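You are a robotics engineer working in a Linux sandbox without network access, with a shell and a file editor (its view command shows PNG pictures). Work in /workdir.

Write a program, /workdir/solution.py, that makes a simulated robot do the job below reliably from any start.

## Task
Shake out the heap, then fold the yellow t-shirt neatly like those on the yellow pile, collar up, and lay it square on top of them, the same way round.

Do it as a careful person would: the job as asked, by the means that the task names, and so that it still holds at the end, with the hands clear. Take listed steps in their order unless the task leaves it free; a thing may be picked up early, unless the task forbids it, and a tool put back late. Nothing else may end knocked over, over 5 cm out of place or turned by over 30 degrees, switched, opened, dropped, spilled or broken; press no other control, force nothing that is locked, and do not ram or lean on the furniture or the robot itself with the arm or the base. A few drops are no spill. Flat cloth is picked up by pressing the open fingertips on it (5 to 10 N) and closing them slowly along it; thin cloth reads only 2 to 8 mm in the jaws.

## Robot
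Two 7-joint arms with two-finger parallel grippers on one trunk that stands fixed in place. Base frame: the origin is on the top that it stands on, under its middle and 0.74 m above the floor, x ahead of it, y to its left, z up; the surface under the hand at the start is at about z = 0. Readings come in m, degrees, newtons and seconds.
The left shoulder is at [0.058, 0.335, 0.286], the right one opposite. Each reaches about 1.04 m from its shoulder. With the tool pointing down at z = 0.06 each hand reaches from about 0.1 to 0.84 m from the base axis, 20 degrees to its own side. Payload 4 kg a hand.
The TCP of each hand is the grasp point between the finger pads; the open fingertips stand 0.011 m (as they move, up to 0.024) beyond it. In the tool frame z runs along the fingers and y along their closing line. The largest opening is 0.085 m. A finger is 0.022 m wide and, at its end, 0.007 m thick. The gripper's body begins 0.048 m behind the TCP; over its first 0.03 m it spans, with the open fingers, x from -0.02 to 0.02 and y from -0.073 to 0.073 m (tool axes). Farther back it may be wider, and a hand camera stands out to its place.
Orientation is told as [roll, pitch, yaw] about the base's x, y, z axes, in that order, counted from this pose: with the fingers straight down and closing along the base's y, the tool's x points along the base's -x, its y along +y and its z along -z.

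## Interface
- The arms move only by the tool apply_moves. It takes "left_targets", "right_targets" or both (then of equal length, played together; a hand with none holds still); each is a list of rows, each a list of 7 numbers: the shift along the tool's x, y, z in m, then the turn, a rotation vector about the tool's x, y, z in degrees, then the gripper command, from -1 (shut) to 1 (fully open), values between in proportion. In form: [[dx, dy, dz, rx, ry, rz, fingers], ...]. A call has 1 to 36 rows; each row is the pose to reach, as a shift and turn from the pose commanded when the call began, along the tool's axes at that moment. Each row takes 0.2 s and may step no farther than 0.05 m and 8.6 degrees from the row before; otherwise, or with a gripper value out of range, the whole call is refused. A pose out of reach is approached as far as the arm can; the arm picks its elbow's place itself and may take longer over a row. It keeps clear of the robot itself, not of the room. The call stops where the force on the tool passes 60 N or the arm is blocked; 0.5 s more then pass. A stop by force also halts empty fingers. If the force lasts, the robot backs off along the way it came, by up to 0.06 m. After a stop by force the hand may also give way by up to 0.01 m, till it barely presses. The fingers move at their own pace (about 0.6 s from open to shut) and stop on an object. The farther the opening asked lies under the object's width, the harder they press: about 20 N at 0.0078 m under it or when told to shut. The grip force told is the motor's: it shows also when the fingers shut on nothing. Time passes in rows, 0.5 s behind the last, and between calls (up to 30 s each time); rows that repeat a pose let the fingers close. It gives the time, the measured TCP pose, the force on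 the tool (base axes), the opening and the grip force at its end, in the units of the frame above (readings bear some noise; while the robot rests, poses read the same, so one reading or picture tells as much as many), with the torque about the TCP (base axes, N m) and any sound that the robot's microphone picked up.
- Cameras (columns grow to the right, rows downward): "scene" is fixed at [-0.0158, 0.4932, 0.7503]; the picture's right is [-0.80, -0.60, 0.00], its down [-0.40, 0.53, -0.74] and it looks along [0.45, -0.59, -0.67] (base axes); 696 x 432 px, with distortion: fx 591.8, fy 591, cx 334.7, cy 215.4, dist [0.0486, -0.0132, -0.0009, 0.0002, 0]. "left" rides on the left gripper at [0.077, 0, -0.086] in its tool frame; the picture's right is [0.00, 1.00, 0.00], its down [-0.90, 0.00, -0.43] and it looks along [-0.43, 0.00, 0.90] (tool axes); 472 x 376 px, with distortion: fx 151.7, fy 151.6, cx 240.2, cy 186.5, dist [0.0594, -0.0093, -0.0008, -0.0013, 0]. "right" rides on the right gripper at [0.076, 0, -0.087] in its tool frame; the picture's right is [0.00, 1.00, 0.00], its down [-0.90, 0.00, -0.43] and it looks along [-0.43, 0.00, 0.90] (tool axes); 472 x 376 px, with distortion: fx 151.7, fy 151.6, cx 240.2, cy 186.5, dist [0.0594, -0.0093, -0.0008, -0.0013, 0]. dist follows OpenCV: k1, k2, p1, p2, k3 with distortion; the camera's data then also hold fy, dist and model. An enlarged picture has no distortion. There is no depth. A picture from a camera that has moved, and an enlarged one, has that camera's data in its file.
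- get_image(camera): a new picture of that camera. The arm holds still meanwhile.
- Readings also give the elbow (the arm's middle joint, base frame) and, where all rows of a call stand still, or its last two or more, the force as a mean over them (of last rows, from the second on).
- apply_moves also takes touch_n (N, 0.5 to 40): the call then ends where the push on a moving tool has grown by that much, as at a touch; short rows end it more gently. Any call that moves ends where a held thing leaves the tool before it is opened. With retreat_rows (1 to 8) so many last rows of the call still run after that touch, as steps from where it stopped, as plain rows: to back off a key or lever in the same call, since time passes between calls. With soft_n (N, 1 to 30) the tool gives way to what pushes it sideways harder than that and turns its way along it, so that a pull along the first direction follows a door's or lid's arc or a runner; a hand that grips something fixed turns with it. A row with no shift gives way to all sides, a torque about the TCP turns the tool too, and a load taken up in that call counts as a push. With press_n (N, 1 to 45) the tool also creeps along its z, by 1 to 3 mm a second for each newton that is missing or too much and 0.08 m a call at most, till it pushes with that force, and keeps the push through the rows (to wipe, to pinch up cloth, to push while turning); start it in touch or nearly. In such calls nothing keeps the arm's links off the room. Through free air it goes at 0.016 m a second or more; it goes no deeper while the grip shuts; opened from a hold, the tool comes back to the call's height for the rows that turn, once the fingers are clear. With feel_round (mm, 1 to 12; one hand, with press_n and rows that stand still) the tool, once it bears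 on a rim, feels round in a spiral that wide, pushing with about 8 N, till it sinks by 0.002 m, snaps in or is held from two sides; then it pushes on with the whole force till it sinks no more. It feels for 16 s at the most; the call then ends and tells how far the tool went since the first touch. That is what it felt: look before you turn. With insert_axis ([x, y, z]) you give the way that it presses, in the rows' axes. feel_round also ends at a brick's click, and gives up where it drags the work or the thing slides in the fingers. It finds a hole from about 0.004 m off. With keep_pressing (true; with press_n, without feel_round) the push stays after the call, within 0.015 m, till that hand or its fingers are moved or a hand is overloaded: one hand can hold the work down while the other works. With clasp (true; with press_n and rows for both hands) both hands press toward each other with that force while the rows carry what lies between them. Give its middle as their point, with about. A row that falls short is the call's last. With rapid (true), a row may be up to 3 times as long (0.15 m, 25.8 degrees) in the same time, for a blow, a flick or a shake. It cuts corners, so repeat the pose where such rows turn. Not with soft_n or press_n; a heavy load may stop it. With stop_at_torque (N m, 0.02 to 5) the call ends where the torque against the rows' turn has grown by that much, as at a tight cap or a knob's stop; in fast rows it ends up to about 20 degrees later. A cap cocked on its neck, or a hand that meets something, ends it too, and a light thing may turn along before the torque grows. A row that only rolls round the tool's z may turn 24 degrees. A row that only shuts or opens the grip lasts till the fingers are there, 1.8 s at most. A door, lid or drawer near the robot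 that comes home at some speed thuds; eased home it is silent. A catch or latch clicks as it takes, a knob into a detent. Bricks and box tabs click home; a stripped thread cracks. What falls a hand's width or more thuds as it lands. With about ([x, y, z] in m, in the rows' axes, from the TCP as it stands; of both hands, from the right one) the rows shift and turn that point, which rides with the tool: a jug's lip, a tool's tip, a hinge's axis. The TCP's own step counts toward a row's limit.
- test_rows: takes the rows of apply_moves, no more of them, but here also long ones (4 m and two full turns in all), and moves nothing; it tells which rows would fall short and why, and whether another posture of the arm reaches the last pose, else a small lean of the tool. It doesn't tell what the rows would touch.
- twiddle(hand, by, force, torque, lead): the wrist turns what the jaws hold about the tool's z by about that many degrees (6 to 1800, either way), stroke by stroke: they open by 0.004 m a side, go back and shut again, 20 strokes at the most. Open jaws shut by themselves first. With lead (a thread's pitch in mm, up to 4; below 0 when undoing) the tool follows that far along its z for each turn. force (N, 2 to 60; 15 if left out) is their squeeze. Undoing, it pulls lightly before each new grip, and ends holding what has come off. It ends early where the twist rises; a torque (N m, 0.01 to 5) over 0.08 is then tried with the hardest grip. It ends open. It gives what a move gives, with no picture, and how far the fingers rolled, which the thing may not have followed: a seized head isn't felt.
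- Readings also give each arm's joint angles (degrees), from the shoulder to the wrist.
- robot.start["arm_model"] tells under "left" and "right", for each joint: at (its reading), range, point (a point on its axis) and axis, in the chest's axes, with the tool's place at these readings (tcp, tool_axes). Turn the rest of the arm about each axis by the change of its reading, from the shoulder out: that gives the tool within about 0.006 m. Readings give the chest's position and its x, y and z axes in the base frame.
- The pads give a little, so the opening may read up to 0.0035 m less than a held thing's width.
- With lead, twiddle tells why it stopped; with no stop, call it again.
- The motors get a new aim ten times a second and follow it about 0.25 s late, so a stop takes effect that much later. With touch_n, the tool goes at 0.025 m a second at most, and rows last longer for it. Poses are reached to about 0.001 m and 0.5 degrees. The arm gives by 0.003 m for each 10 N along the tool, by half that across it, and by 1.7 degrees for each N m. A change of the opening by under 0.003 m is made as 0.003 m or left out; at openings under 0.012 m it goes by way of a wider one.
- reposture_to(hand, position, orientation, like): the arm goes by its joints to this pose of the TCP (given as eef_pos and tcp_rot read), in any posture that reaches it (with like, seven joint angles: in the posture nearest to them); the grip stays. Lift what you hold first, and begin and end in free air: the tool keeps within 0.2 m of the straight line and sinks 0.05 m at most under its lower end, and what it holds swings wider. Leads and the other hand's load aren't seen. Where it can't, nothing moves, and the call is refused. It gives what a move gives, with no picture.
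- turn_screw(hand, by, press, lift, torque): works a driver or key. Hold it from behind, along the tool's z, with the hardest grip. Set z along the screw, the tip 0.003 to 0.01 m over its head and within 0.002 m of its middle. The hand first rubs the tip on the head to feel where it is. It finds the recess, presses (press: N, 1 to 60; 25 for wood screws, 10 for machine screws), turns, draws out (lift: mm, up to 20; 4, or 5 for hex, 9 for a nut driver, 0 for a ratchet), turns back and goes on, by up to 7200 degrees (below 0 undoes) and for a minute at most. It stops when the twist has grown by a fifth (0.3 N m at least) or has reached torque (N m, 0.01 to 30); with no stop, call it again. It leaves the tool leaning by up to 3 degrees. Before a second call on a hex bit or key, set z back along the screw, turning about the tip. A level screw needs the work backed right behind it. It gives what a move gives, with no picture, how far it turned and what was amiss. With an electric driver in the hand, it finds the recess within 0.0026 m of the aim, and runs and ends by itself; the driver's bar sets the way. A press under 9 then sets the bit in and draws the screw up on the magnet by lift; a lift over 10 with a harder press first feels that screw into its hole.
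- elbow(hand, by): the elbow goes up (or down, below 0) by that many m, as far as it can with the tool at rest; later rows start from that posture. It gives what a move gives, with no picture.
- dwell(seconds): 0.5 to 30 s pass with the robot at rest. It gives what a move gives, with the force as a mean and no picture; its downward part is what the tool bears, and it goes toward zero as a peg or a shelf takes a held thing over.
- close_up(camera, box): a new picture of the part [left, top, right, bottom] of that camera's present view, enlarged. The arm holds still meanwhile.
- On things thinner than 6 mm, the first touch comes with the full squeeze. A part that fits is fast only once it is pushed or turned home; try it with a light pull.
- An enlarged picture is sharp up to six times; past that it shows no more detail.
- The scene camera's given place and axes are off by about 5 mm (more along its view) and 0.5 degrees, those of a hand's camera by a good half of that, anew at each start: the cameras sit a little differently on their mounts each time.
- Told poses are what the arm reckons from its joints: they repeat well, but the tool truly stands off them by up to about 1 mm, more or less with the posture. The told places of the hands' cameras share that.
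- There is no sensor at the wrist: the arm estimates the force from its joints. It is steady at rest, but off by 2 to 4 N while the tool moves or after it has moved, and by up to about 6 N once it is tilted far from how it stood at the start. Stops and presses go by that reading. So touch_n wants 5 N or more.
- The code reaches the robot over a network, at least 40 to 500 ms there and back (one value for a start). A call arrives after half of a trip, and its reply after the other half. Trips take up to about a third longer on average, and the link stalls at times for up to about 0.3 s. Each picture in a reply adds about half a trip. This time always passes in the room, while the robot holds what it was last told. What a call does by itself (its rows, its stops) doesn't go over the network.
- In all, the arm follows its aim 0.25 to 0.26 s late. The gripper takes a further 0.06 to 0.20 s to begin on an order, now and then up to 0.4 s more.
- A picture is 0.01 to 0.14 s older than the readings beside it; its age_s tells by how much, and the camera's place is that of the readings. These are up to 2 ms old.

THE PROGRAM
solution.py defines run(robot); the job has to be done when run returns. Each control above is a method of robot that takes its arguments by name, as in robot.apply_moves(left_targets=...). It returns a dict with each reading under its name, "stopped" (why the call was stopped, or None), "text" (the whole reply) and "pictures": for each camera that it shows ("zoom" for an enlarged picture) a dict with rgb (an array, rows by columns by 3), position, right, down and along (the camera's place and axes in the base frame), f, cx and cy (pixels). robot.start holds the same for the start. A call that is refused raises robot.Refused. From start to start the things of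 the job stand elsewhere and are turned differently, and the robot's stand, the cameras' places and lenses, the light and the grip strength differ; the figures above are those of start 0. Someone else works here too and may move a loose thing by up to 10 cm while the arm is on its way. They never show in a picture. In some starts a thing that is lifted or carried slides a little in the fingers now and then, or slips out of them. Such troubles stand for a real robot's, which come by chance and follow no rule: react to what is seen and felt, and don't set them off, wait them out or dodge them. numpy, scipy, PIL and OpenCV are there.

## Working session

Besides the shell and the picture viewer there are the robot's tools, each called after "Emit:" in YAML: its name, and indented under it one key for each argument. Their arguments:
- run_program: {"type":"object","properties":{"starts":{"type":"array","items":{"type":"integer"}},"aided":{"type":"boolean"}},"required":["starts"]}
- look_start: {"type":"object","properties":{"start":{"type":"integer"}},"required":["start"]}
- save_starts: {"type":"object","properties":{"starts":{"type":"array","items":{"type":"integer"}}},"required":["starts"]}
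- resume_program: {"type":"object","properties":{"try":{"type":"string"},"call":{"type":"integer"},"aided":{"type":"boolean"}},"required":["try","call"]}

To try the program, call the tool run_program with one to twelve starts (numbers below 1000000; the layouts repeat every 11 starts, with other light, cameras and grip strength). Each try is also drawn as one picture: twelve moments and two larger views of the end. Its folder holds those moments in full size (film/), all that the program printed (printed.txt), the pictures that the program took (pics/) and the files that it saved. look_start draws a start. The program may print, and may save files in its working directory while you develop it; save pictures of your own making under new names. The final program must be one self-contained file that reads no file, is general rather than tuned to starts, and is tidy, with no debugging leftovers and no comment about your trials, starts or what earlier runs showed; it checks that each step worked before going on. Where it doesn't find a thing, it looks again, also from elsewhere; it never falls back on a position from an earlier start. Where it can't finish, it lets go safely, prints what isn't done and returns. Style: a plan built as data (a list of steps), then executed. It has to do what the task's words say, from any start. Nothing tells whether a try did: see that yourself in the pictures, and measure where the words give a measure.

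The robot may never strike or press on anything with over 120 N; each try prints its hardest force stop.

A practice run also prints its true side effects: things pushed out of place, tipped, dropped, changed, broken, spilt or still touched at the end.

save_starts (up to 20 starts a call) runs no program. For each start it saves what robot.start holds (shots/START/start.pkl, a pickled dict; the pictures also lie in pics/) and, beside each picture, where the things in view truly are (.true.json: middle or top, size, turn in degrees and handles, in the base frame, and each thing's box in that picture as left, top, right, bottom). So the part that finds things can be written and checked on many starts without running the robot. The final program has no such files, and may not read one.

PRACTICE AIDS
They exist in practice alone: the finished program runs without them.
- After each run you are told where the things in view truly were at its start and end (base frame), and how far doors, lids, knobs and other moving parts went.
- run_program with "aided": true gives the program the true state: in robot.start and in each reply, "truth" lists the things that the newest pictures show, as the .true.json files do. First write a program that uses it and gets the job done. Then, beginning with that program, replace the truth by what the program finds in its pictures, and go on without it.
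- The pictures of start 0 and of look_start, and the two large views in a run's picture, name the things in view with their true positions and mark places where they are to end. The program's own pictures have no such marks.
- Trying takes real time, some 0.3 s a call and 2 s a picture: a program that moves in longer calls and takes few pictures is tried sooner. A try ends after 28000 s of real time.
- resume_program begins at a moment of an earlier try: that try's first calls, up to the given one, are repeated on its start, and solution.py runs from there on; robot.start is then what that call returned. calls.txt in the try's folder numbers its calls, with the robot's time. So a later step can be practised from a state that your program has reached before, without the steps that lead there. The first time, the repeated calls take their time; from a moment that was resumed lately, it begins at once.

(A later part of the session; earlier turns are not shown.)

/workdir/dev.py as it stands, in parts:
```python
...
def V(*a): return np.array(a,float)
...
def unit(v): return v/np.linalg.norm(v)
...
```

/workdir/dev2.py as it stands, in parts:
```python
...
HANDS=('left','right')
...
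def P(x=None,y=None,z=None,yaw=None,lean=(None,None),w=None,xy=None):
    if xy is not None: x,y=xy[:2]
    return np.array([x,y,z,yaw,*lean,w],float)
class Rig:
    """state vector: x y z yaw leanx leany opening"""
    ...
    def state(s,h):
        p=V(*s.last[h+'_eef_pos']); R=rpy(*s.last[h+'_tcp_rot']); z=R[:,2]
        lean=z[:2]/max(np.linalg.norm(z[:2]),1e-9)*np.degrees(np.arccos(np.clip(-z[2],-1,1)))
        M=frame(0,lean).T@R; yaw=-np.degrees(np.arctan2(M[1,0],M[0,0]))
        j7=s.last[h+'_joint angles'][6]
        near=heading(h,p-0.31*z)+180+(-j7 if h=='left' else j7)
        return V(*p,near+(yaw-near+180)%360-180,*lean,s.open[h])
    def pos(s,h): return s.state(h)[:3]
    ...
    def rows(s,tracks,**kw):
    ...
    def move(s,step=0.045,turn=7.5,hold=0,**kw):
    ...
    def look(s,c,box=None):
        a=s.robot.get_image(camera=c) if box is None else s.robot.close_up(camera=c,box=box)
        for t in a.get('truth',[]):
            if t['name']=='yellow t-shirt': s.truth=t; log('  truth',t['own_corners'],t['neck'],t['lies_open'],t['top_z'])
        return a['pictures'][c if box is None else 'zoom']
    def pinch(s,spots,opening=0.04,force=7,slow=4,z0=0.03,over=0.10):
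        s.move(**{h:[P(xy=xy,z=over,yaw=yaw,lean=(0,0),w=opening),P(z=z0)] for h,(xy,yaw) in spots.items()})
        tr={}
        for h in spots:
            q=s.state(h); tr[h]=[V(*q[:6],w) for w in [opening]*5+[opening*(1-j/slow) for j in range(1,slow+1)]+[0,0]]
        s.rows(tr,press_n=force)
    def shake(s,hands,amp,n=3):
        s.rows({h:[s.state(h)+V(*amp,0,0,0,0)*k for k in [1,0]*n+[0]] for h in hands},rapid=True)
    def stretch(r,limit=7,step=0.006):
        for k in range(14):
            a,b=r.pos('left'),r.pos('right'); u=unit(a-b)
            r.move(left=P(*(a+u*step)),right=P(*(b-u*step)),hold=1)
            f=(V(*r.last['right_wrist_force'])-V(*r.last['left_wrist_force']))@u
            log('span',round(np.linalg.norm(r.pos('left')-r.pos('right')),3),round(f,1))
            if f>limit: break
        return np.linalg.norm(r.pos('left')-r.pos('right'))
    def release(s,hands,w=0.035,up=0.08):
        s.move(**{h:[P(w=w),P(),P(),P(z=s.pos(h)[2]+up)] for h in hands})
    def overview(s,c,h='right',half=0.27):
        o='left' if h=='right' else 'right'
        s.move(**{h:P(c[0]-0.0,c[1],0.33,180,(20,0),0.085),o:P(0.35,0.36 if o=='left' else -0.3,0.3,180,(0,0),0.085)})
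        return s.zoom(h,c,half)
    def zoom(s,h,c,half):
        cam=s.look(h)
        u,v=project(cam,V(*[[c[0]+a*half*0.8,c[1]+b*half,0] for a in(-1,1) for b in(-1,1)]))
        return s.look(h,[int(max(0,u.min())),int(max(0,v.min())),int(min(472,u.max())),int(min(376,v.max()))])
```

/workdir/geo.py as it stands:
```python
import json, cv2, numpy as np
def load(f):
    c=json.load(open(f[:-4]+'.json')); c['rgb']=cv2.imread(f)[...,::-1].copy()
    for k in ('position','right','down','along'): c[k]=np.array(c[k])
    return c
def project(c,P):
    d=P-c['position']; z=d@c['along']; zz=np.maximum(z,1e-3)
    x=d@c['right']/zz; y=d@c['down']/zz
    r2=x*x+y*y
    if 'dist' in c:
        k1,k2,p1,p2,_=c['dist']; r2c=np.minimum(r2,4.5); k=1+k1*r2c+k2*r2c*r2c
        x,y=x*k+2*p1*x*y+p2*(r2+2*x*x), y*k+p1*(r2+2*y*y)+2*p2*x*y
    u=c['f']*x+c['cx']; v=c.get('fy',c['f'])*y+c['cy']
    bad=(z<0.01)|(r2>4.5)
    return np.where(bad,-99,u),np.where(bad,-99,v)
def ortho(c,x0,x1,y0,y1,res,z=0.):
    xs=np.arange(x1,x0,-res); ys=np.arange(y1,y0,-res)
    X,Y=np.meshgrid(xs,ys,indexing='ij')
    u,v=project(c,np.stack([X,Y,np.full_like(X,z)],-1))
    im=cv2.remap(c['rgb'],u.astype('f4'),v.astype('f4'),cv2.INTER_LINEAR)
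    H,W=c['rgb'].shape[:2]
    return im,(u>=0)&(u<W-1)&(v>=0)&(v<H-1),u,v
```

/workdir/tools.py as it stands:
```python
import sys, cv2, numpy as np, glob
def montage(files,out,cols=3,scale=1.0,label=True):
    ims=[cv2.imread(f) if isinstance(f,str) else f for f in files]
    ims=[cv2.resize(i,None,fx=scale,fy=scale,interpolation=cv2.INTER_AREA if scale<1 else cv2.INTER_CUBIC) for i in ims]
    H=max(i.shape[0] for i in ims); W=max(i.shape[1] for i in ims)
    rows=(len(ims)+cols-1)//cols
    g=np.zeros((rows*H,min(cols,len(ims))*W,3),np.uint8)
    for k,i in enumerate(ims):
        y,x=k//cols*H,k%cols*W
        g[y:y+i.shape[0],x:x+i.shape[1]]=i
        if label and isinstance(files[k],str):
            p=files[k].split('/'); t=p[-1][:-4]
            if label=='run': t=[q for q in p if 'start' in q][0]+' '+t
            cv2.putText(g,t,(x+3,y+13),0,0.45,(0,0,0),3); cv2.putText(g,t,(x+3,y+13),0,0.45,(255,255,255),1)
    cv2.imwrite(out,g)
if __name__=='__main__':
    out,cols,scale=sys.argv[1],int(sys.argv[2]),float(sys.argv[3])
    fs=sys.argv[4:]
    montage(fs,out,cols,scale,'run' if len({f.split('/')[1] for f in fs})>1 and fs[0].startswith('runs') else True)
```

Emit:
resume_program:
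  try: "006_start7"
  call: 53
  aided: true

```text
start 7: the program ran to its end; ended at 179 s after 26 calls; force stops 0; side effects: none; picture: runs/010_start7/film.png
truly, at the start (base frame, m): yellow t-shirt middle [0.243, -0.181, 0.03], its own corners (two of the hem, then the upper outer ends) [[0.262, -0.237, 0.002], [0.196, -0.246, 0.002], [0.163, -0.185, 0.002], [0.27, -0.156, 0.001]], the middle of its top edge [0.191, -0.183, 0.038], 20% lying open; folded yellow t-shirt middle [0.373, 0.265, 0.03], turned -59.0 degrees; folded yellow t-shirt middle [0.364, 0.265, 0.01], turned -62.0 degrees
truly, at the end (base frame, m): yellow t-shirt middle [0.487, -0.119, 0.011], its own corners (two of the hem, then the upper outer ends) [[0.644, 0.051, 0.005], [0.614, -0.158, 0.02], [0.373, -0.223, 0.005], [0.405, 0.012, 0.007]], the middle of its top edge [0.336, -0.182, 0.002], 61% lying open; folded yellow t-shirt middle [0.373, 0.265, 0.03], turned -59.0 degrees; folded yellow t-shirt middle [0.364, 0.265, 0.01], turned -62.0 degrees
```

```bash
cd /workdir; cut -c1-300 runs/010_start7/log.txt; python3 tools.py tmp/a.png 3 1 $(ls runs/010_start7/pics/*{zoom,scene}.png | sort | tail -4)
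```

```text
  truth [[0.641, 0.066, 0.008], [0.619, -0.145, 0.012], [0.409, -0.295, 0.011], [0.342, 0.06, 0.004]] [0.316, -0.149, 0.002] 0.78 0.035
[ 0.45        0.2993      0.3002     -0.10008727 -0.09982521  0.10017443
  0.0847    ] [ 4.49400000e-01 -6.09000000e-02  3.20000000e-01  3.59800000e+02
 -1.48999092e+01  5.20107061e-02  8.53000000e-02]
  rows 13  t 119.3  l [0.4  0.25 0.3 ] yaw 90 err 0.001 F[0.8, -0.8, 1.3] w 0.0847 J[10, 7, -4, 101, 0, 72, 76] e0.70 | r [ 0.4 -0.1  0.3] yaw 270 err 0.000 F[0.4, 0.2, 0.3] w 0.0853 J[40, 15, 8, 91, -2, 75, 59] e0.69 |
  rows 13  t 122.8  l [0.641 0.066 0.2  ] yaw 180 err 0.001 F[-0.7, -0.2, 0.9] w 0.0847 J[29, 51, 14, 47, -11, 83, -19] e0.55 | r [ 0.619 -0.146  0.2  ] yaw 180 err 0.001 F[-1.6, 0.0, -0.3] w 0.0853 J[31, 44, 29, 64, -20, 76, -5] e0.58 |
  rows 9  t 125.5  l [0.633 0.058 0.03 ] yaw 135 err 0.001 F[-0.1, -1.5, 1.1] w 0.0401 J[26, 59, 3, 61, -3, 59, 21] e0.50 | r [ 0.611 -0.137  0.03 ] yaw 225 err 0.000 F[-0.7, -1.5, 1.8] w 0.0408 J[28, 54, 17, 76, -17, 52, 37] e0.53 |
  rows 11 {'press_n': 7} t 133.8  l [0.634 0.056 0.027] yaw 135 err 0.004 F[-1.2, -1.3, 6.9] w 0.0031 J[26, 60, 3, 61, -3, 59, 22] e0.50 | r [ 0.613 -0.137  0.029] yaw 225 err 0.002 F[-0.2, 0.1, 6.0] w 0.0048 J[28, 54, 16, 75, -17, 53, 37] e0.53 |
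  rows 12  t 137.1  l [0.4   0.049 0.436] yaw 135 err 0.005 F[-0.2, -0.9, 0.6] w 0.0031 J[55, 5, 2, 82, 20, 78, -10] e0.70 | r [ 0.398 -0.15   0.436] yaw 225 err 0.004 F[0.1, 1.6, 0.6] w 0.0048 J[59, -6, 16, 94, 19, 74, 0] e0.70 |
  rows 2  t 138.2  l [0.4   0.054 0.436] yaw 135 err 0.001 F[0.4, -4.2, -0.9] w 0.0031 J[55, 5, 2, 83, 20, 78, -9] e0.71 | r [ 0.399 -0.156  0.436] yaw 225 err 0.001 F[-0.4, 3.1, 1.6] w 0.0048 J[58, -7, 16, 94, 19, 74, 1] e0.70 |
span 0.21 7.3
  rows 5 {'rapid': True} t 139.9  l [0.4   0.054 0.436] yaw 135 err 0.000 F[0.1, -2.5, 0.5] w 0.0031 J[54, 5, 2, 83, 20, 78, -9] e0.71 | r [ 0.399 -0.156  0.436] yaw 225 err 0.001 F[-0.2, 2.5, 0.9] w 0.0048 J[57, -6, 15, 94, 19, 74, 1] e0.70 |
  truth [[0.408, 0.055, 0.423], [0.41, -0.158, 0.412], [0.399, -0.197, 0.155], [0.414, -0.001, 0.134]] [0.332, -0.202, 0.137] 0.16 0.435
  rows 18  t 144.6  l [0.24  0.052 0.03 ] yaw 135 err 0.000 F[1.7, -1.3, -0.1] w 0.0031 J[58, 33, 1, 128, -1, 18, -11] e0.64 | r [ 0.242 -0.152  0.032] yaw 225 err 0.003 F[1.4, 1.3, 6.7] w 0.0048 J[50, 29, 7, 142, -20, 9, 21] e0.65 |
  rows 5  t 147.7  l [0.24  0.053 0.11 ] yaw 135 err 0.001 F[1.6, -1.6, 0.1] w 0.0354 J[58, 21, 2, 124, -1, 34, -11] e0.68 | r [ 0.241 -0.154  0.11 ] yaw 225 err 0.003 F[-0.3, 0.2, -0.4] w 0.0347 J[58, 14, 16, 138, -8, 29, 9] e0.69 |
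  rows 9  t 150.3  l [0.351 0.36  0.3  ] yaw 180 err 0.001 F[1.8, -2.2, -0.3] w 0.0847 J[22, -2, 28, 109, 0, 72, 6] e0.71 | r [ 0.44  -0.049  0.33 ] yaw 180 err 0.001 F[-0.5, -0.6, -0.1] w 0.0853 J[67, 12, 27, 93, 8, 61, -44] e0.70 |
  truth [[0.248, 0.053, 0.021], [0.249, -0.158, 0.011], [0.434, -0.237, 0.008], [0.495, -0.015, 0.01]] [0.398, -0.218, 0.002] 0.49 0.048
  truth [[0.248, 0.053, 0.021], [0.249, -0.158, 0.011], [0.434, -0.237, 0.008], [0.495, -0.015, 0.01]] [0.398, -0.218, 0.002] 0.49 0.048
  rows 8  t 154.0  l [0.251 0.054 0.198] yaw 180 err 0.003 F[2.5, -0.5, 0.5] w 0.0847 J[55, 12, 0, 116, 0, 53, -55] e0.70 | r [ 0.25  -0.159  0.201] yaw 180 err 0.002 F[0.8, -0.2, 0.1] w 0.0853 J[83, -6, 18, 139, 30, 43, -86] e0.70 |
  rows 9  t 156.9  l [0.255 0.046 0.03 ] yaw 135 err 0.001 F[0.2, 0.2, 3.5] w 0.0394 J[51, 34, -6, 125, 10, 22, -20] e0.63 | r [ 0.256 -0.15   0.03 ] yaw 225 err 0.001 F[-0.3, 0.0, 3.1] w 0.0405 J[43, 30, 2, 140, -4, 10, 8] e0.65 |
  rows 11 {'press_n': 7} t 161.2  l [0.255 0.044 0.028] yaw 135 err 0.003 F[-1.3, -4.4, 6.9] w 0.0027 J[50, 35, -6, 125, 9, 20, -20] e0.63 | r [ 0.258 -0.15   0.03 ] yaw 225 err 0.001 F[1.0, 0.6, 6.9] w 0.0065 J[43, 30, 1, 140, -4, 10, 8] e0.65 |
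  rows 11  t 164.1  l [0.399 0.05  0.438] yaw 135 err 0.002 F[-1.0, -1.2, -0.4] w 0.0027 J[47, 5, -6, 83, 21, 78, -11] e0.70 | r [ 0.4   -0.148  0.438] yaw 225 err 0.003 F[0.1, 2.6, 1.0] w 0.0051 J[46, -5, 5, 92, 18, 74, 2] e0.70 |
  rows 2  t 165.2  l [0.399 0.055 0.438] yaw 135 err 0.001 F[-1.2, -5.8, -1.5] w 0.0027 J[47, 4, -6, 83, 21, 77, -10] e0.70 | r [ 0.4   -0.153  0.437] yaw 225 err 0.001 F[-0.3, 4.5, 1.0] w 0.0051 J[46, -5, 5, 93, 17, 74, 2] e0.70 |
span 0.208 10.3
  rows 5 {'rapid': True} t 166.9  l [0.398 0.056 0.438] yaw 135 err 0.001 F[0.4, -5.8, -0.3] w 0.0027 J[47, 4, -7, 84, 21, 77, -10] e0.71 | r [ 0.4   -0.154  0.437] yaw 225 err 0.001 F[-0.1, 4.4, 0.8] w 0.0051 J[45, -6, 4, 93, 17, 74, 3] e0.70 |
  truth [[0.406, 0.054, 0.426], [0.401, -0.16, 0.419], [0.377, -0.204, 0.152], [0.393, 0.017, 0.134]] [0.331, -0.176, 0.129] 0.15 0.438
  rows 17  t 171.3  l [0.619 0.052 0.031] yaw 135 err 0.001 F[-1.0, -4.1, 2.9] w 0.0027 J[22, 54, -12, 77, 22, 43, 1] e0.53 | r [ 0.619 -0.153  0.032] yaw 225 err 0.002 F[0.0, 2.6, 2.1] w 0.0051 J[17, 49, -4, 87, 11, 35, 18] e0.56 |
  rows 5  t 175.1  l [0.619 0.055 0.108] yaw 135 err 0.003 F[0.1, -0.2, 1.2] w 0.0347 J[21, 48, -14, 74, 20, 52, 4] e0.57 | r [ 0.62  -0.154  0.109] yaw 225 err 0.003 F[-0.6, 0.6, 0.6] w 0.0354 J[16, 42, -5, 84, 10, 45, 19] e0.60 |
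  rows 11  t 178.7  l [0.351 0.359 0.302] yaw 180 err 0.002 F[-0.7, -1.6, -0.6] w 0.0853 J[-10, -1, -4, 108, 0, 72, 6] e0.71 | r [ 0.441 -0.051  0.33 ] yaw 180 err 0.001 F[-0.8, 0.3, 1.3] w 0.0853 J[50, 12, 6, 92, 14, 62, -49] e0.70 |
  truth [[0.644, 0.051, 0.005], [0.614, -0.158, 0.02], [0.373, -0.223, 0.005], [0.405, 0.012, 0.007]] [0.336, -0.182, 0.002] 0.61 0.041
  truth [[0.644, 0.051, 0.005], [0.614, -0.158, 0.02], [0.373, -0.223, 0.005], [0.405, 0.012, 0.007]] [0.336, -0.182, 0.002] 0.61 0.041
```

View /workdir/tmp/a.png

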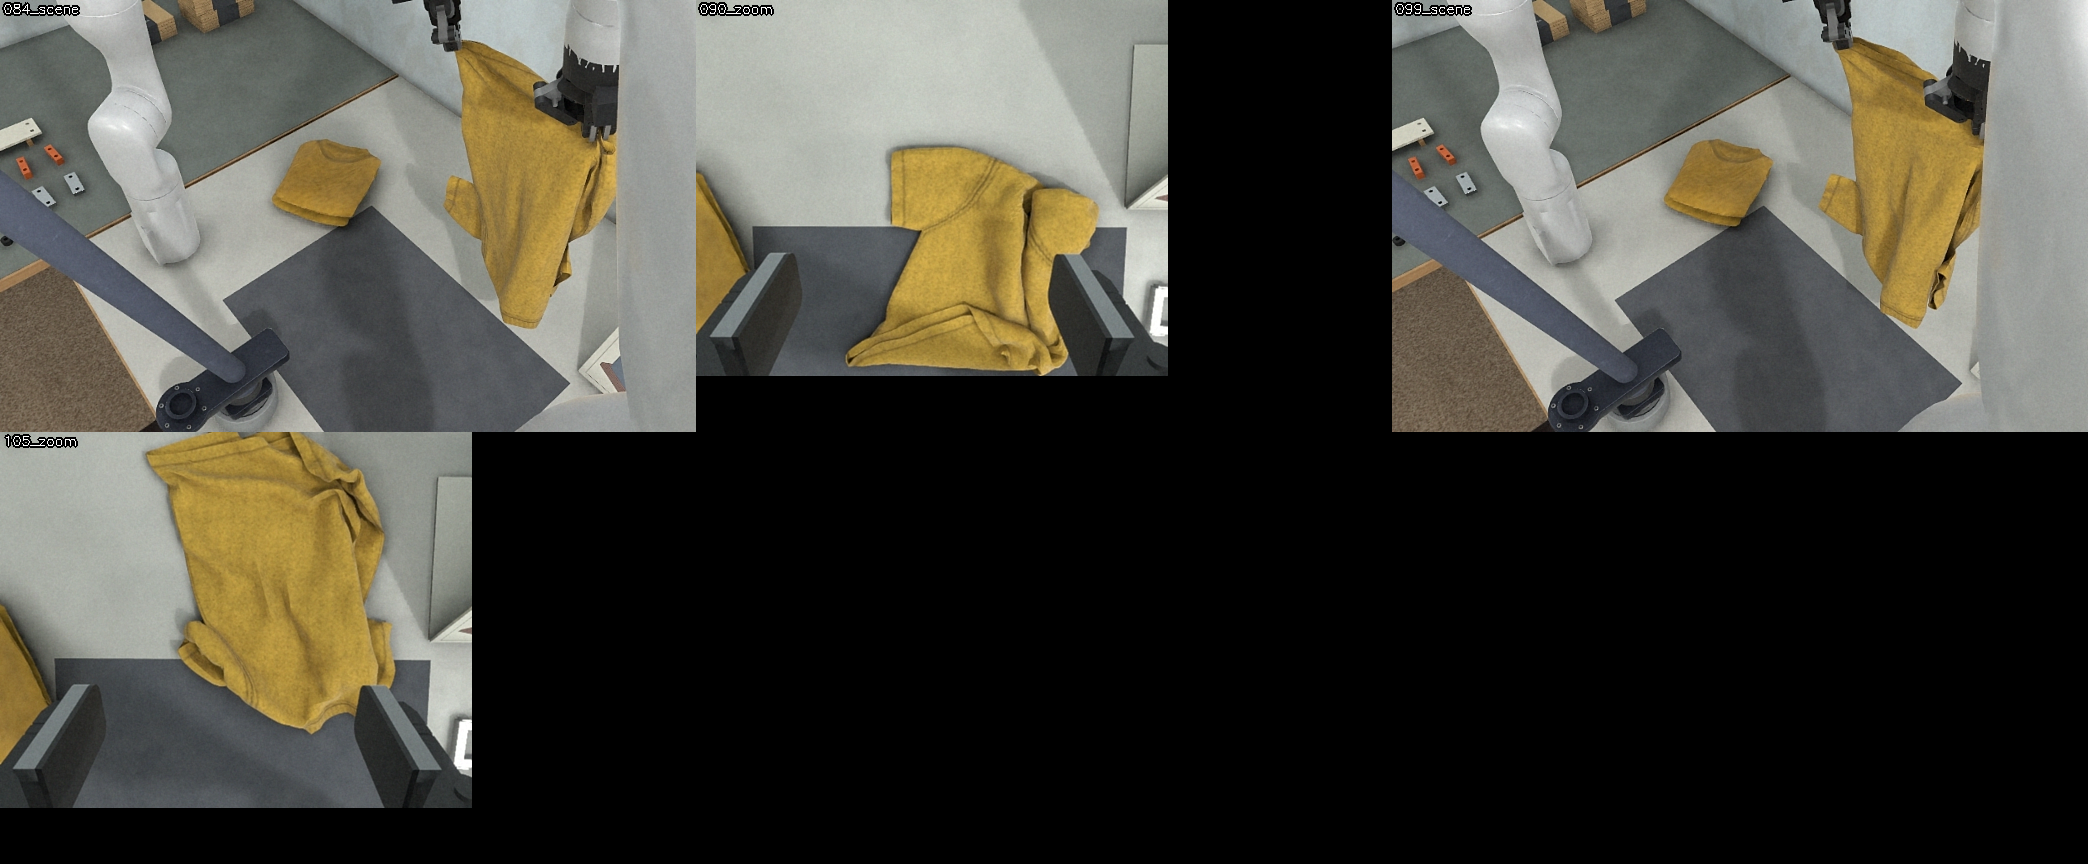

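```bash
cd /workdir; cat > solution.py <<'E'
import sys; sys.path.insert(0,'/workdir')
from dev2 import *
def run(robot):
    r=Rig(robot)
    r.look('right')
    Y=-0.02
    a,b=sorted([V(*p[:2]) for p in r.truth['own_corners'][2:]],key=lambda p:-p[1])
    r.move(left=P(*a,0.3,135,(0,0)),right=P(0.35,-0.2,0.3,270,(0,0)),rapid=True)
    r.pinch({'left':(a+V(0.01,-0.012),135),'right':(b+V(0.0,0.015),270)},opening=0.04)
    r.move(left=[P(z=0.1),P(0.33,Y+0.19,0.42,135,(20,0))],right=[P(0.38,-0.25,0.1),P(0.33,Y-0.19,0.42,225,(20,0))])
    w=r.stretch(6,0.008)/2-0.01
    r.shake(HANDS,V(0.08,0,-0.03),2)
    r.look('scene')
    way=lambda y:[P(0.26,y,0.33,lean=(0,0)),P(0.53,y,0.07,lean=(10,0)),P(0.58,y,0.03)]
    r.move(left=way(Y+w),right=way(Y-w)); r.release(HANDS)
    r.overview(V(0.44,Y))
    a,b=sorted([V(*p[:2]) for p in r.truth['own_corners'][:2]],key=lambda p:-p[1])
    r.move(left=P(xy=a,z=0.2,yaw=90),right=P(xy=b,z=0.2,yaw=270))
    r.pinch({'left':(a+V(0.006,-0.008),90),'right':(b+V(0.006,0.008),270)},opening=0.036)
    w=np.linalg.norm(a-b)/2-0.01
    r.move(left=[P(z=0.1),P(0.5,Y+w,0.43,lean=(30,0))],right=[P(z=0.1),P(0.5,Y-w,0.43,lean=(30,0))])
    w=r.stretch(6,0.004)/2-0.003
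    r.shake(HANDS,V(0.06,0,-0.03),2)
    r.look('scene')
    way=lambda y:[P(0.62,y,0.39),P(0.32,y,0.06,lean=(0,0)),P(0.26,y,0.03)]
    r.move(left=way(Y+w),right=way(Y-w)); r.release(HANDS)
    r.overview(V(0.44,Y))
    r.zoom('right',V(*r.truth['neck'][:2]),0.08)
E
```

```text
(no output)
```

Emit:
resume_program:
  try: "006_start7"
  call: 53
  aided: true

```text
start 7: the program ran to its end; ended at 186 s after 32 calls; force stops 0; side effects: none; picture: runs/011_start7/film.png
truly, at the start (base frame, m): yellow t-shirt middle [0.243, -0.181, 0.03], its own corners (two of the hem, then the upper outer ends) [[0.262, -0.237, 0.002], [0.196, -0.246, 0.002], [0.163, -0.185, 0.002], [0.27, -0.156, 0.001]], the middle of its top edge [0.191, -0.183, 0.038], 20% lying open; folded yellow t-shirt middle [0.373, 0.265, 0.03], turned -59.0 degrees; folded yellow t-shirt middle [0.364, 0.265, 0.01], turned -62.0 degrees
truly, at the end (base frame, m): yellow t-shirt middle [0.439, -0.038, 0.005], its own corners (two of the hem, then the upper outer ends) [[0.25, 0.118, 0.002], [0.253, -0.164, 0.015], [0.507, -0.212, 0.001], [0.521, 0.154, 0.001]], the middle of its top edge [0.614, -0.047, 0.002], 91% lying open; folded yellow t-shirt middle [0.373, 0.265, 0.03], turned -59.0 degrees; folded yellow t-shirt middle [0.364, 0.265, 0.01], turned -62.0 degrees
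```

```bash
cd /workdir; grep -v "err 0.00.*err 0.00" runs/011_start7/log.txt | cut -c1-250 ; python3 tools.py tmp/a.png 3 1 $(ls runs/011_start7/pics/*{zoom,scene}.png | sort | tail -5)
```

```text
  truth [[0.641, 0.066, 0.008], [0.619, -0.145, 0.012], [0.409, -0.295, 0.011], [0.342, 0.06, 0.004]] [0.316, -0.149, 0.002] 0.78 0.035
span 0.397 3.1
span 0.412 3.8
span 0.429 5.9
span 0.444 7.9
  truth [[0.3, 0.117, 0.133], [0.325, -0.143, 0.143], [0.327, -0.25, 0.396], [0.326, 0.213, 0.4]] [0.322, -0.022, 0.349] 0.21 0.415
  truth [[0.329, 0.119, 0.002], [0.353, -0.151, 0.012], [0.581, -0.233, 0.018], [0.575, 0.207, 0.019]] [0.528, -0.018, 0.006] 0.72 0.029
  truth [[0.329, 0.119, 0.002], [0.353, -0.151, 0.012], [0.581, -0.233, 0.018], [0.575, 0.207, 0.019]] [0.528, -0.018, 0.006] 0.72 0.029
span 0.257 3.5
span 0.265 3.6
span 0.273 6.5
  truth [[0.513, 0.124, 0.405], [0.509, -0.172, 0.412], [0.473, -0.197, 0.118], [0.461, 0.116, 0.103]] [0.476, -0.05, 0.048] 0.14 0.422
  truth [[0.25, 0.118, 0.002], [0.253, -0.164, 0.015], [0.507, -0.212, 0.001], [0.521, 0.154, 0.001]] [0.614, -0.047, 0.002] 0.91 0.036
  truth [[0.25, 0.118, 0.002], [0.253, -0.164, 0.015], [0.507, -0.212, 0.001], [0.521, 0.154, 0.001]] [0.614, -0.047, 0.002] 0.91 0.036
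  truth [[0.25, 0.118, 0.002], [0.253, -0.164, 0.015], [0.507, -0.212, 0.001], [0.521, 0.154, 0.001]] [0.614, -0.047, 0.002] 0.91 0.036
  truth [[0.25, 0.118, 0.002], [0.253, -0.164, 0.015], [0.507, -0.212, 0.001], [0.521, 0.154, 0.001]] [0.614, -0.047, 0.002] 0.91 0.036
```

View /workdir/tmp/a.png

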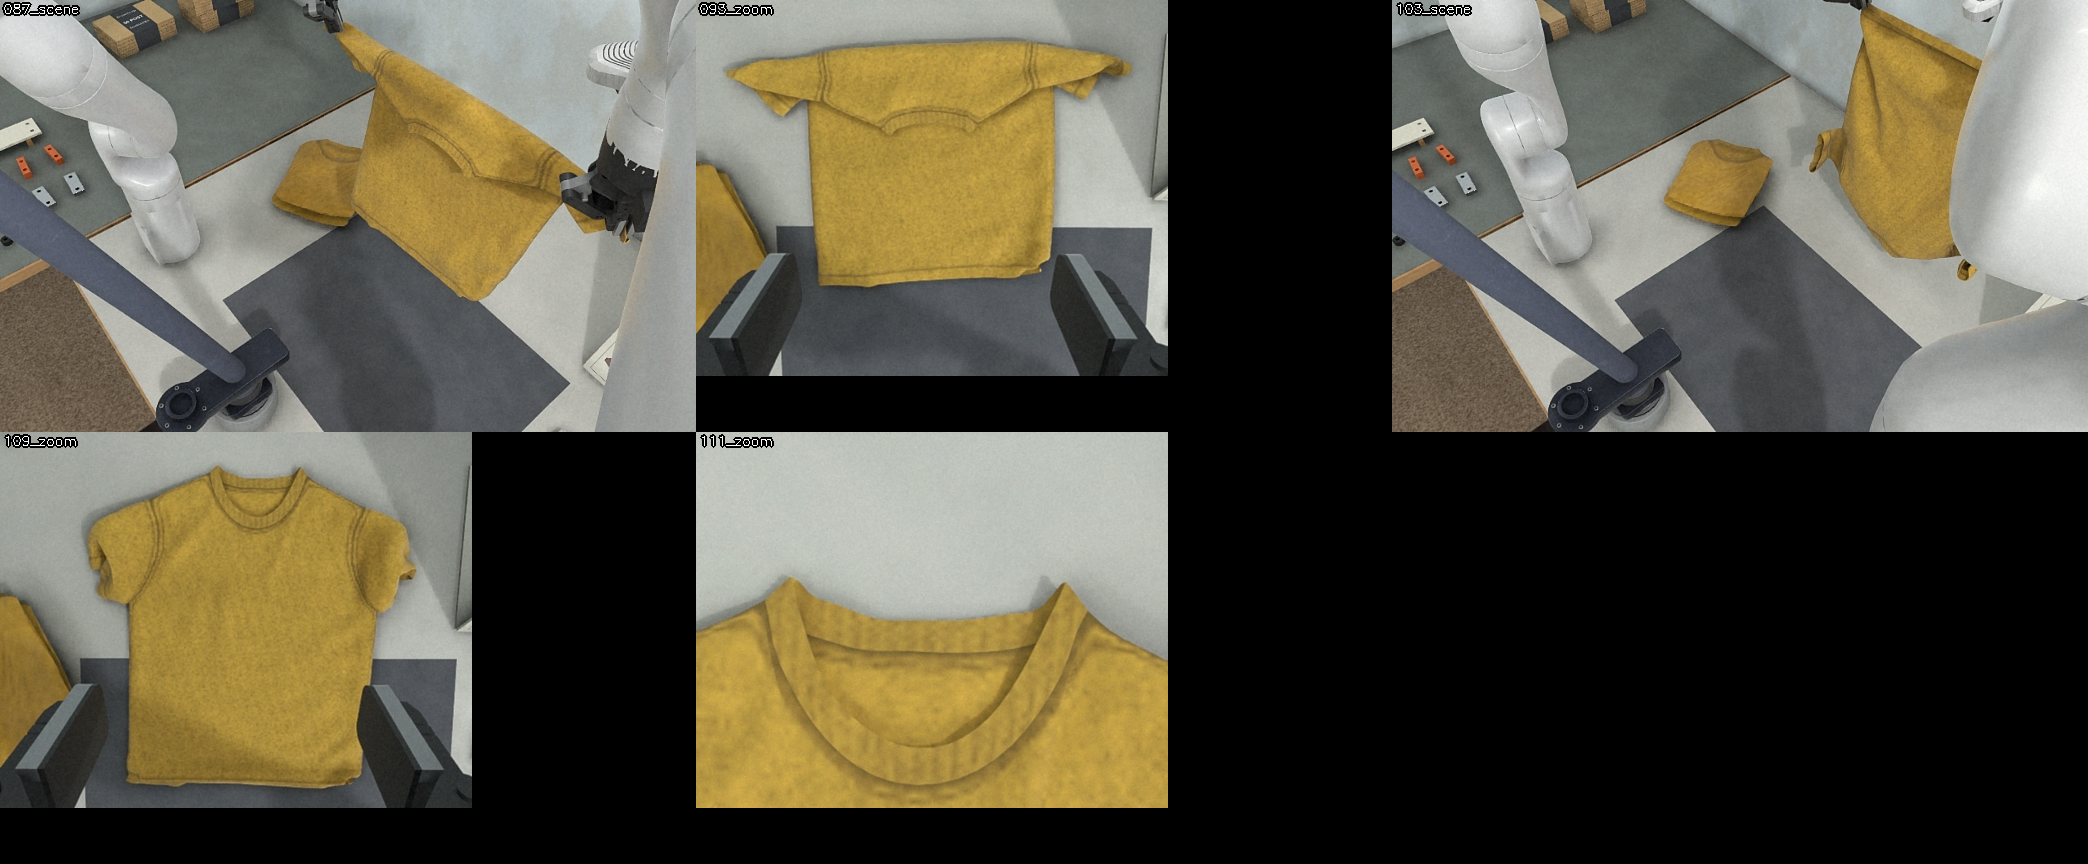

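```bash
cd /workdir
tail -1 runs/011_start7/calls.txt; python3 - <<'E'
from geo import *
import tools
out=[]
for f in ['093','109']:
    c=load(f'runs/011_start7/pics/{f}_zoom.png')
    im,ok,u,v=ortho(c,0.2,0.7,-0.3,0.25,0.0007,0.004)
    m=im[...,::-1].copy()
    for x in np.arange(0.2,0.7,0.05):
        cv2.putText(m,'%.2f'%x,(2,int((0.7-x)/0.0007)),0,0.4,(0,0,255))
        for y in np.arange(-0.3,0.25,0.05):
            cv2.circle(m,(int((0.25-y)/0.0007),int((0.7-x)/0.0007)),1,(0,0,255),-1)
            cv2.putText(m,'%.2f'%y,(int((0.25-y)/0.0007)-12,12),0,0.4,(0,0,255))
    out.append(m)
tools.montage(out,'tmp/a.png',2)
E
```

```text
85 185.7 s close_up
```

View /workdir/tmp/a.png

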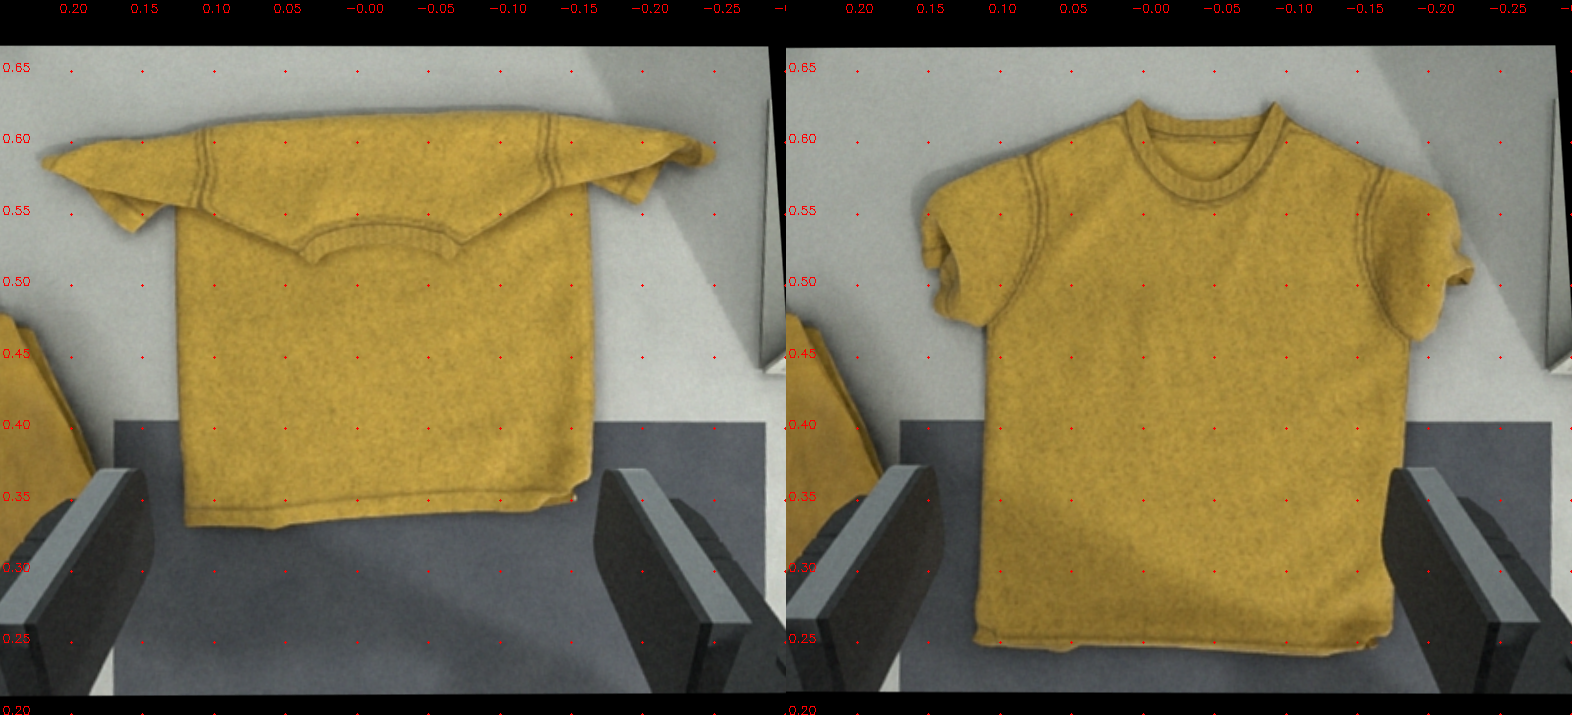

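```bash
cd /workdir; cat >> dev2.py <<'E'
def perp(v): return V(-v[1],v[0])
def ang(v): return np.degrees(np.arctan2(v[1],v[0]))
def edge_pinch(r,spots,bite=0.022,gap=0.010,force=6,z0=0.03,lean=0):
    """spots: hand -> (edge xy, outward normal, yaw); the inner finger stays where it lands. returns grip xy"""
    w=bite+gap
    r.move(**{h:[P(xy=e+n*(gap-bite)/2,z=0.09,yaw=yaw,lean=-n*lean,w=w),P(z=z0)] for h,(e,n,yaw) in spots.items()})
    tr={}
    for h,(e,n,yaw) in spots.items():
        q=r.state(h); tr[h]=[]
        for f in [0]*4+[.25,.5,.75,1,1,1]:
            t=q.copy(); t[:2]-=n*f*(w-0.004)/2; t[6]=w*(1-f); tr[h].append(t)
    r.rows(tr,press_n=force)
def arc(r,goals,zend,height,n=10,lean=None,rest=2):
    tr={}
    for h,g in goals.items():
        q=r.state(h); tr[h]=[]; d=g-q[:2]
        for k in range(1,n+1):
            a=np.pi*k/n; f=(1-np.cos(a))/2; t=q.copy(); t[:2]+=d*f
            t[2]=q[2]+(zend-q[2])*f+height*np.linalg.norm(d)/2*np.sin(a)
            if lean is not None: t[4:6]=q[4:6]+(-unit(d)*lean-q[4:6])*k/n
            tr[h].append(t)
        tr[h]+=[tr[h][-1]]*rest
    r.rows(tr)
E
cat > solution.py <<'E'
import sys; sys.path.insert(0,'/workdir')
from dev2 import *
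def run(robot):
    r=Rig(robot)
    Y=-0.035
    u=unit(V(0.383,-0.009)); v=perp(u); O=V(0.245,-0.031)
    S=lambda a,b:O+u*a+v*b
    F=0.088
    for s,near,far,ve in ((1,'left','right',0.185),(-1,'left','right',0.185)):
        r.move(**{near:P(xy=S(0.015,s*0.147),z=0.15,yaw=180,lean=(0,0)),far:P(xy=S(0.29,s*ve),z=0.15,yaw=180,lean=(0,0))})
        edge_pinch(r,{near:(S(0.016,s*0.147),v*s,180),far:(S(0.285,s*ve),v*s,180)})
        goals={}
        for h in HANDS:
            p=r.pos(h)[:2]; d=(p-O)@v*s-F
            goals[h]=p-v*s*(2*d-0.004)
        arc(r,goals,0.034,0.9)
        r.move(**{h:[P(xy=r.pos(h)[:2]-v*s*0.013,w=0.03),P(),P(xy=r.pos(h)[:2]-v*s*0.035,z=0.04),P(z=0.12)] for h in HANDS})
        r.overview(V(0.42,Y),half=0.25)
    r.move(left=P(xy=S(0,0.1),z=0.15,yaw=270,lean=(0,0)),right=P(xy=S(0,-0.1),z=0.15,yaw=90,lean=(0,0)))
    edge_pinch(r,{'left':(S(0,0.068),-u,270),'right':(S(0,-0.068),-u,90)})
    goals={}
    for h in HANDS:
        p=r.pos(h)[:2]; d=0.185-(p-O)@u
        goals[h]=p+u*(2*d-0.012)
    arc(r,goals,0.045,0.8,n=14)
    r.move(**{h:[P(xy=r.pos(h)[:2]+u*0.013,w=0.03),P(),P(xy=r.pos(h)[:2]+u*0.035,z=0.05),P(z=0.12)] for h in HANDS})
    r.overview(V(0.48,Y),half=0.18)
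    r.move(right=P(0.3,-0.3,0.3,180,(0,0)),left=P(xy=S(0.18,0),z=0.2,yaw=90,lean=(0,0)))
    edge_pinch(r,{'left':(S(0.18,0),-u,90)},bite=0.035,gap=0.015,z0=0.035)
    d=V(np.cos(np.radians(31)),np.sin(np.radians(31))); C=V(0.373,0.265)
    p=r.pos('left')[:2]
    r.move(left=[P(xy=p+u*0.04,z=0.15),P(xy=p+u*0.1,z=0.29),P(xy=C+d*0.11,z=0.29,yaw=301)],hold=3)
    r.look('scene')
    r.move(left=[P(xy=C+d*0.11,z=0.235),P(xy=C-d*0.0,z=0.17),P(xy=C-d*0.06,z=0.10),P(xy=C-d*0.085,z=0.075)],step=0.025)
    r.look('scene')
    r.move(left=[P(w=0.05),P(),P(),P(z=0.2)])
    r.overview(C,'left',0.15)
    r.look('scene')
E
```

```text
(no output)
```

Emit:
resume_program:
  try: "011_start7"
  call: 85
  aided: true

```text
start 7: the program ran to its end; ended at 267 s after 37 calls; force stops 0; side effects: none; picture: runs/012_start7/film.png
truly, at the start (base frame, m): yellow t-shirt middle [0.243, -0.181, 0.03], its own corners (two of the hem, then the upper outer ends) [[0.262, -0.237, 0.002], [0.196, -0.246, 0.002], [0.163, -0.185, 0.002], [0.27, -0.156, 0.001]], the middle of its top edge [0.191, -0.183, 0.038], 20% lying open; folded yellow t-shirt middle [0.373, 0.265, 0.03], turned -59.0 degrees; folded yellow t-shirt middle [0.364, 0.265, 0.01], turned -62.0 degrees
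truly, at the end (base frame, m): yellow t-shirt middle [0.384, 0.27, 0.059], its own corners (two of the hem, then the upper outer ends) [[0.417, 0.25, 0.042], [0.383, 0.372, 0.051], [0.402, 0.303, 0.05], [0.499, 0.227, 0.017]], the middle of its top edge [0.435, 0.302, 0.042], 29% lying open; folded yellow t-shirt middle [0.373, 0.265, 0.03], turned -59.0 degrees; steel collar middle [0.298, -0.37, 0.006], turned -94.0 degrees; folded yellow t-shirt middle [0.364, 0.265, 0.01], turned -62.0 degrees; moistener leaflet middle [0.535, -0.497, 0.133], turned -94.0 degrees; moistener foot middle [0.188, -0.37, 0.008], turned -90.0 degrees; felt wick middle [0.333, -0.5, 0.009], turned -90.0 degrees; white roller middle [0.256, -0.5, 0.022], turned 1.0 degrees; roller chock middle [0.258, -0.5, 0.006], turned -90.0 degrees; blue well middle [0.173, -0.5, 0.026], turned -87.0 degrees
```

```bash
cd /workdir; grep -v "err 0.00.*err 0.00" runs/012_start7/log.txt | cut -c1-200 ; grep press runs/012_start7/log.txt | cut -c1-260;  python3 tools.py tmp/a.png 3 1 $(ls runs/012_start7/pics/*{zoom,scene}.png | sort | tail -7)
```

```text
  truth [[0.242, 0.01, 0.01], [0.251, -0.16, 0.015], [0.507, -0.212, 0.001], [0.515, -0.043, 0.015]] [0.616, -0.052, 0.003] 0.72 0.036
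  truth [[0.242, 0.01, 0.01], [0.251, -0.16, 0.015], [0.507, -0.212, 0.001], [0.515, -0.043, 0.015]] [0.616, -0.052, 0.003] 0.72 0.036
  truth [[0.243, 0.008, 0.01], [0.276, -0.161, 0.013], [0.512, -0.046, 0.026], [0.513, 0.002, 0.026]] [0.616, -0.038, 0.002] 0.56 0.04
  truth [[0.243, 0.008, 0.01], [0.276, -0.161, 0.013], [0.512, -0.046, 0.026], [0.513, 0.002, 0.026]] [0.616, -0.038, 0.002] 0.56 0.04
  truth [[0.62, 0.001, 0.006], [0.559, -0.094, 0.023], [0.53, -0.046, 0.026], [0.521, 0.003, 0.013]] [0.618, -0.04, 0.002] 0.29 0.045
  truth [[0.62, 0.001, 0.006], [0.559, -0.094, 0.023], [0.53, -0.046, 0.026], [0.521, 0.003, 0.013]] [0.618, -0.04, 0.002] 0.29 0.045
  rows 5  t 242.8  l [ 0.435 -0.036  0.035] yaw 90 err 0.001 F[-1.4, -1.1, 2.0] w 0.0503 J[62, 50, 30, 90, -31, 48, 71] e0.56 |
  rows 10 {'press_n': 6} t 245.5  l [ 0.458 -0.037  0.028] yaw 90 err 0.007 F[-1.5, -3.3, 6.4] w 0.0031 J[59, 52, 29, 87, -31, 50, 71] e0.54 |
  rows 27  t 251.6  l [0.494 0.209 0.289] yaw 235 err 0.002 F[-0.7, -0.9, 1.6] w 0.0031 J[59, 34, 75, 86, -33, 85, -39] e0.63 |
  rows 12  t 254.7  l [0.467 0.322 0.29 ] yaw 301 err 0.001 F[1.0, -1.9, 0.3] w 0.0031 J[54, 38, 93, 94, -39, 88, -80] e0.61 |
  truth [[0.424, 0.26, 0.08], [0.403, 0.371, 0.091], [0.437, 0.301, 0.149], [0.499, 0.279, 0.088]] [0.457, 0.29, 0.079] 0.14 0.28
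  rows 15  t 258.7  l [0.3   0.221 0.076] yaw 302 err 0.001 F[0.4, -1.1, 3.1] w 0.0031 J[79, 50, 88, 140, -63, 59, -69] e0.55 |
  truth [[0.417, 0.25, 0.042], [0.384, 0.371, 0.052], [0.401, 0.302, 0.051], [0.5, 0.227, 0.023]] [0.435, 0.303, 0.042] 0.29 0.094
  rows 6  t 261.7  l [0.3  0.22 0.2 ] yaw 301 err 0.001 F[-0.5, -1.1, 0.5] w 0.05 J[94, 41, 112, 128, -40, 74, -85] e0.60 |
  truth [[0.417, 0.25, 0.042], [0.383, 0.372, 0.051], [0.402, 0.303, 0.05], [0.499, 0.227, 0.017]] [0.435, 0.302, 0.042] 0.29 0.096
  truth [[0.417, 0.25, 0.042], [0.383, 0.372, 0.051], [0.402, 0.303, 0.05], [0.499, 0.227, 0.017]] [0.435, 0.302, 0.042] 0.29 0.096
  truth [[0.417, 0.25, 0.042], [0.383, 0.372, 0.051], [0.402, 0.303, 0.05], [0.499, 0.227, 0.017]] [0.435, 0.302, 0.042] 0.29 0.096
  rows 10 {'press_n': 6} t 193.6  l [0.264 0.096 0.026] yaw 180 err 0.003 F[0.6, 2.2, 7.5] w 0.0024 J[97, 61, 78, 134, -75, 62, 29] e0.49 | r [0.534 0.128 0.029] yaw 180 err 0.002 F[-1.1, 1.9, 5.2] w 0.0027 J[52, 64, 20, 53, -19, 66, -34] e0.47 |
  rows 10 {'press_n': 6} t 210.3  l [ 0.259 -0.16   0.027] yaw 180 err 0.004 F[0.0, -3.5, 6.2] w 0.0 J[102, 65, 67, 90, -64, 68, -22] e0.46 | r [ 0.527 -0.203  0.028] yaw 180 err 0.003 F[-1.7, -0.9, 5.5] w 0.0037 J[28, 45, 20, 99, -23, 40, 5] e0.58 |
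  rows 10 {'press_n': 6} t 228.0  l [0.267 0.036 0.028] yaw 270 err 0.002 F[-1.2, -0.5, 5.6] w 0.0044 J[97, 52, 65, 125, -67, 51, -79] e0.54 | r [ 0.262 -0.099  0.026] yaw 90 err 0.004 F[-3.5, -0.3, 5.7] w 0.002 J[65, 34, 22, 134, -41, 19, -97] e0.63 |
  rows 10 {'press_n': 6} t 245.5  l [ 0.458 -0.037  0.028] yaw 90 err 0.007 F[-1.5, -3.3, 6.4] w 0.0031 J[59, 52, 29, 87, -31, 50, 71] e0.54 |
```

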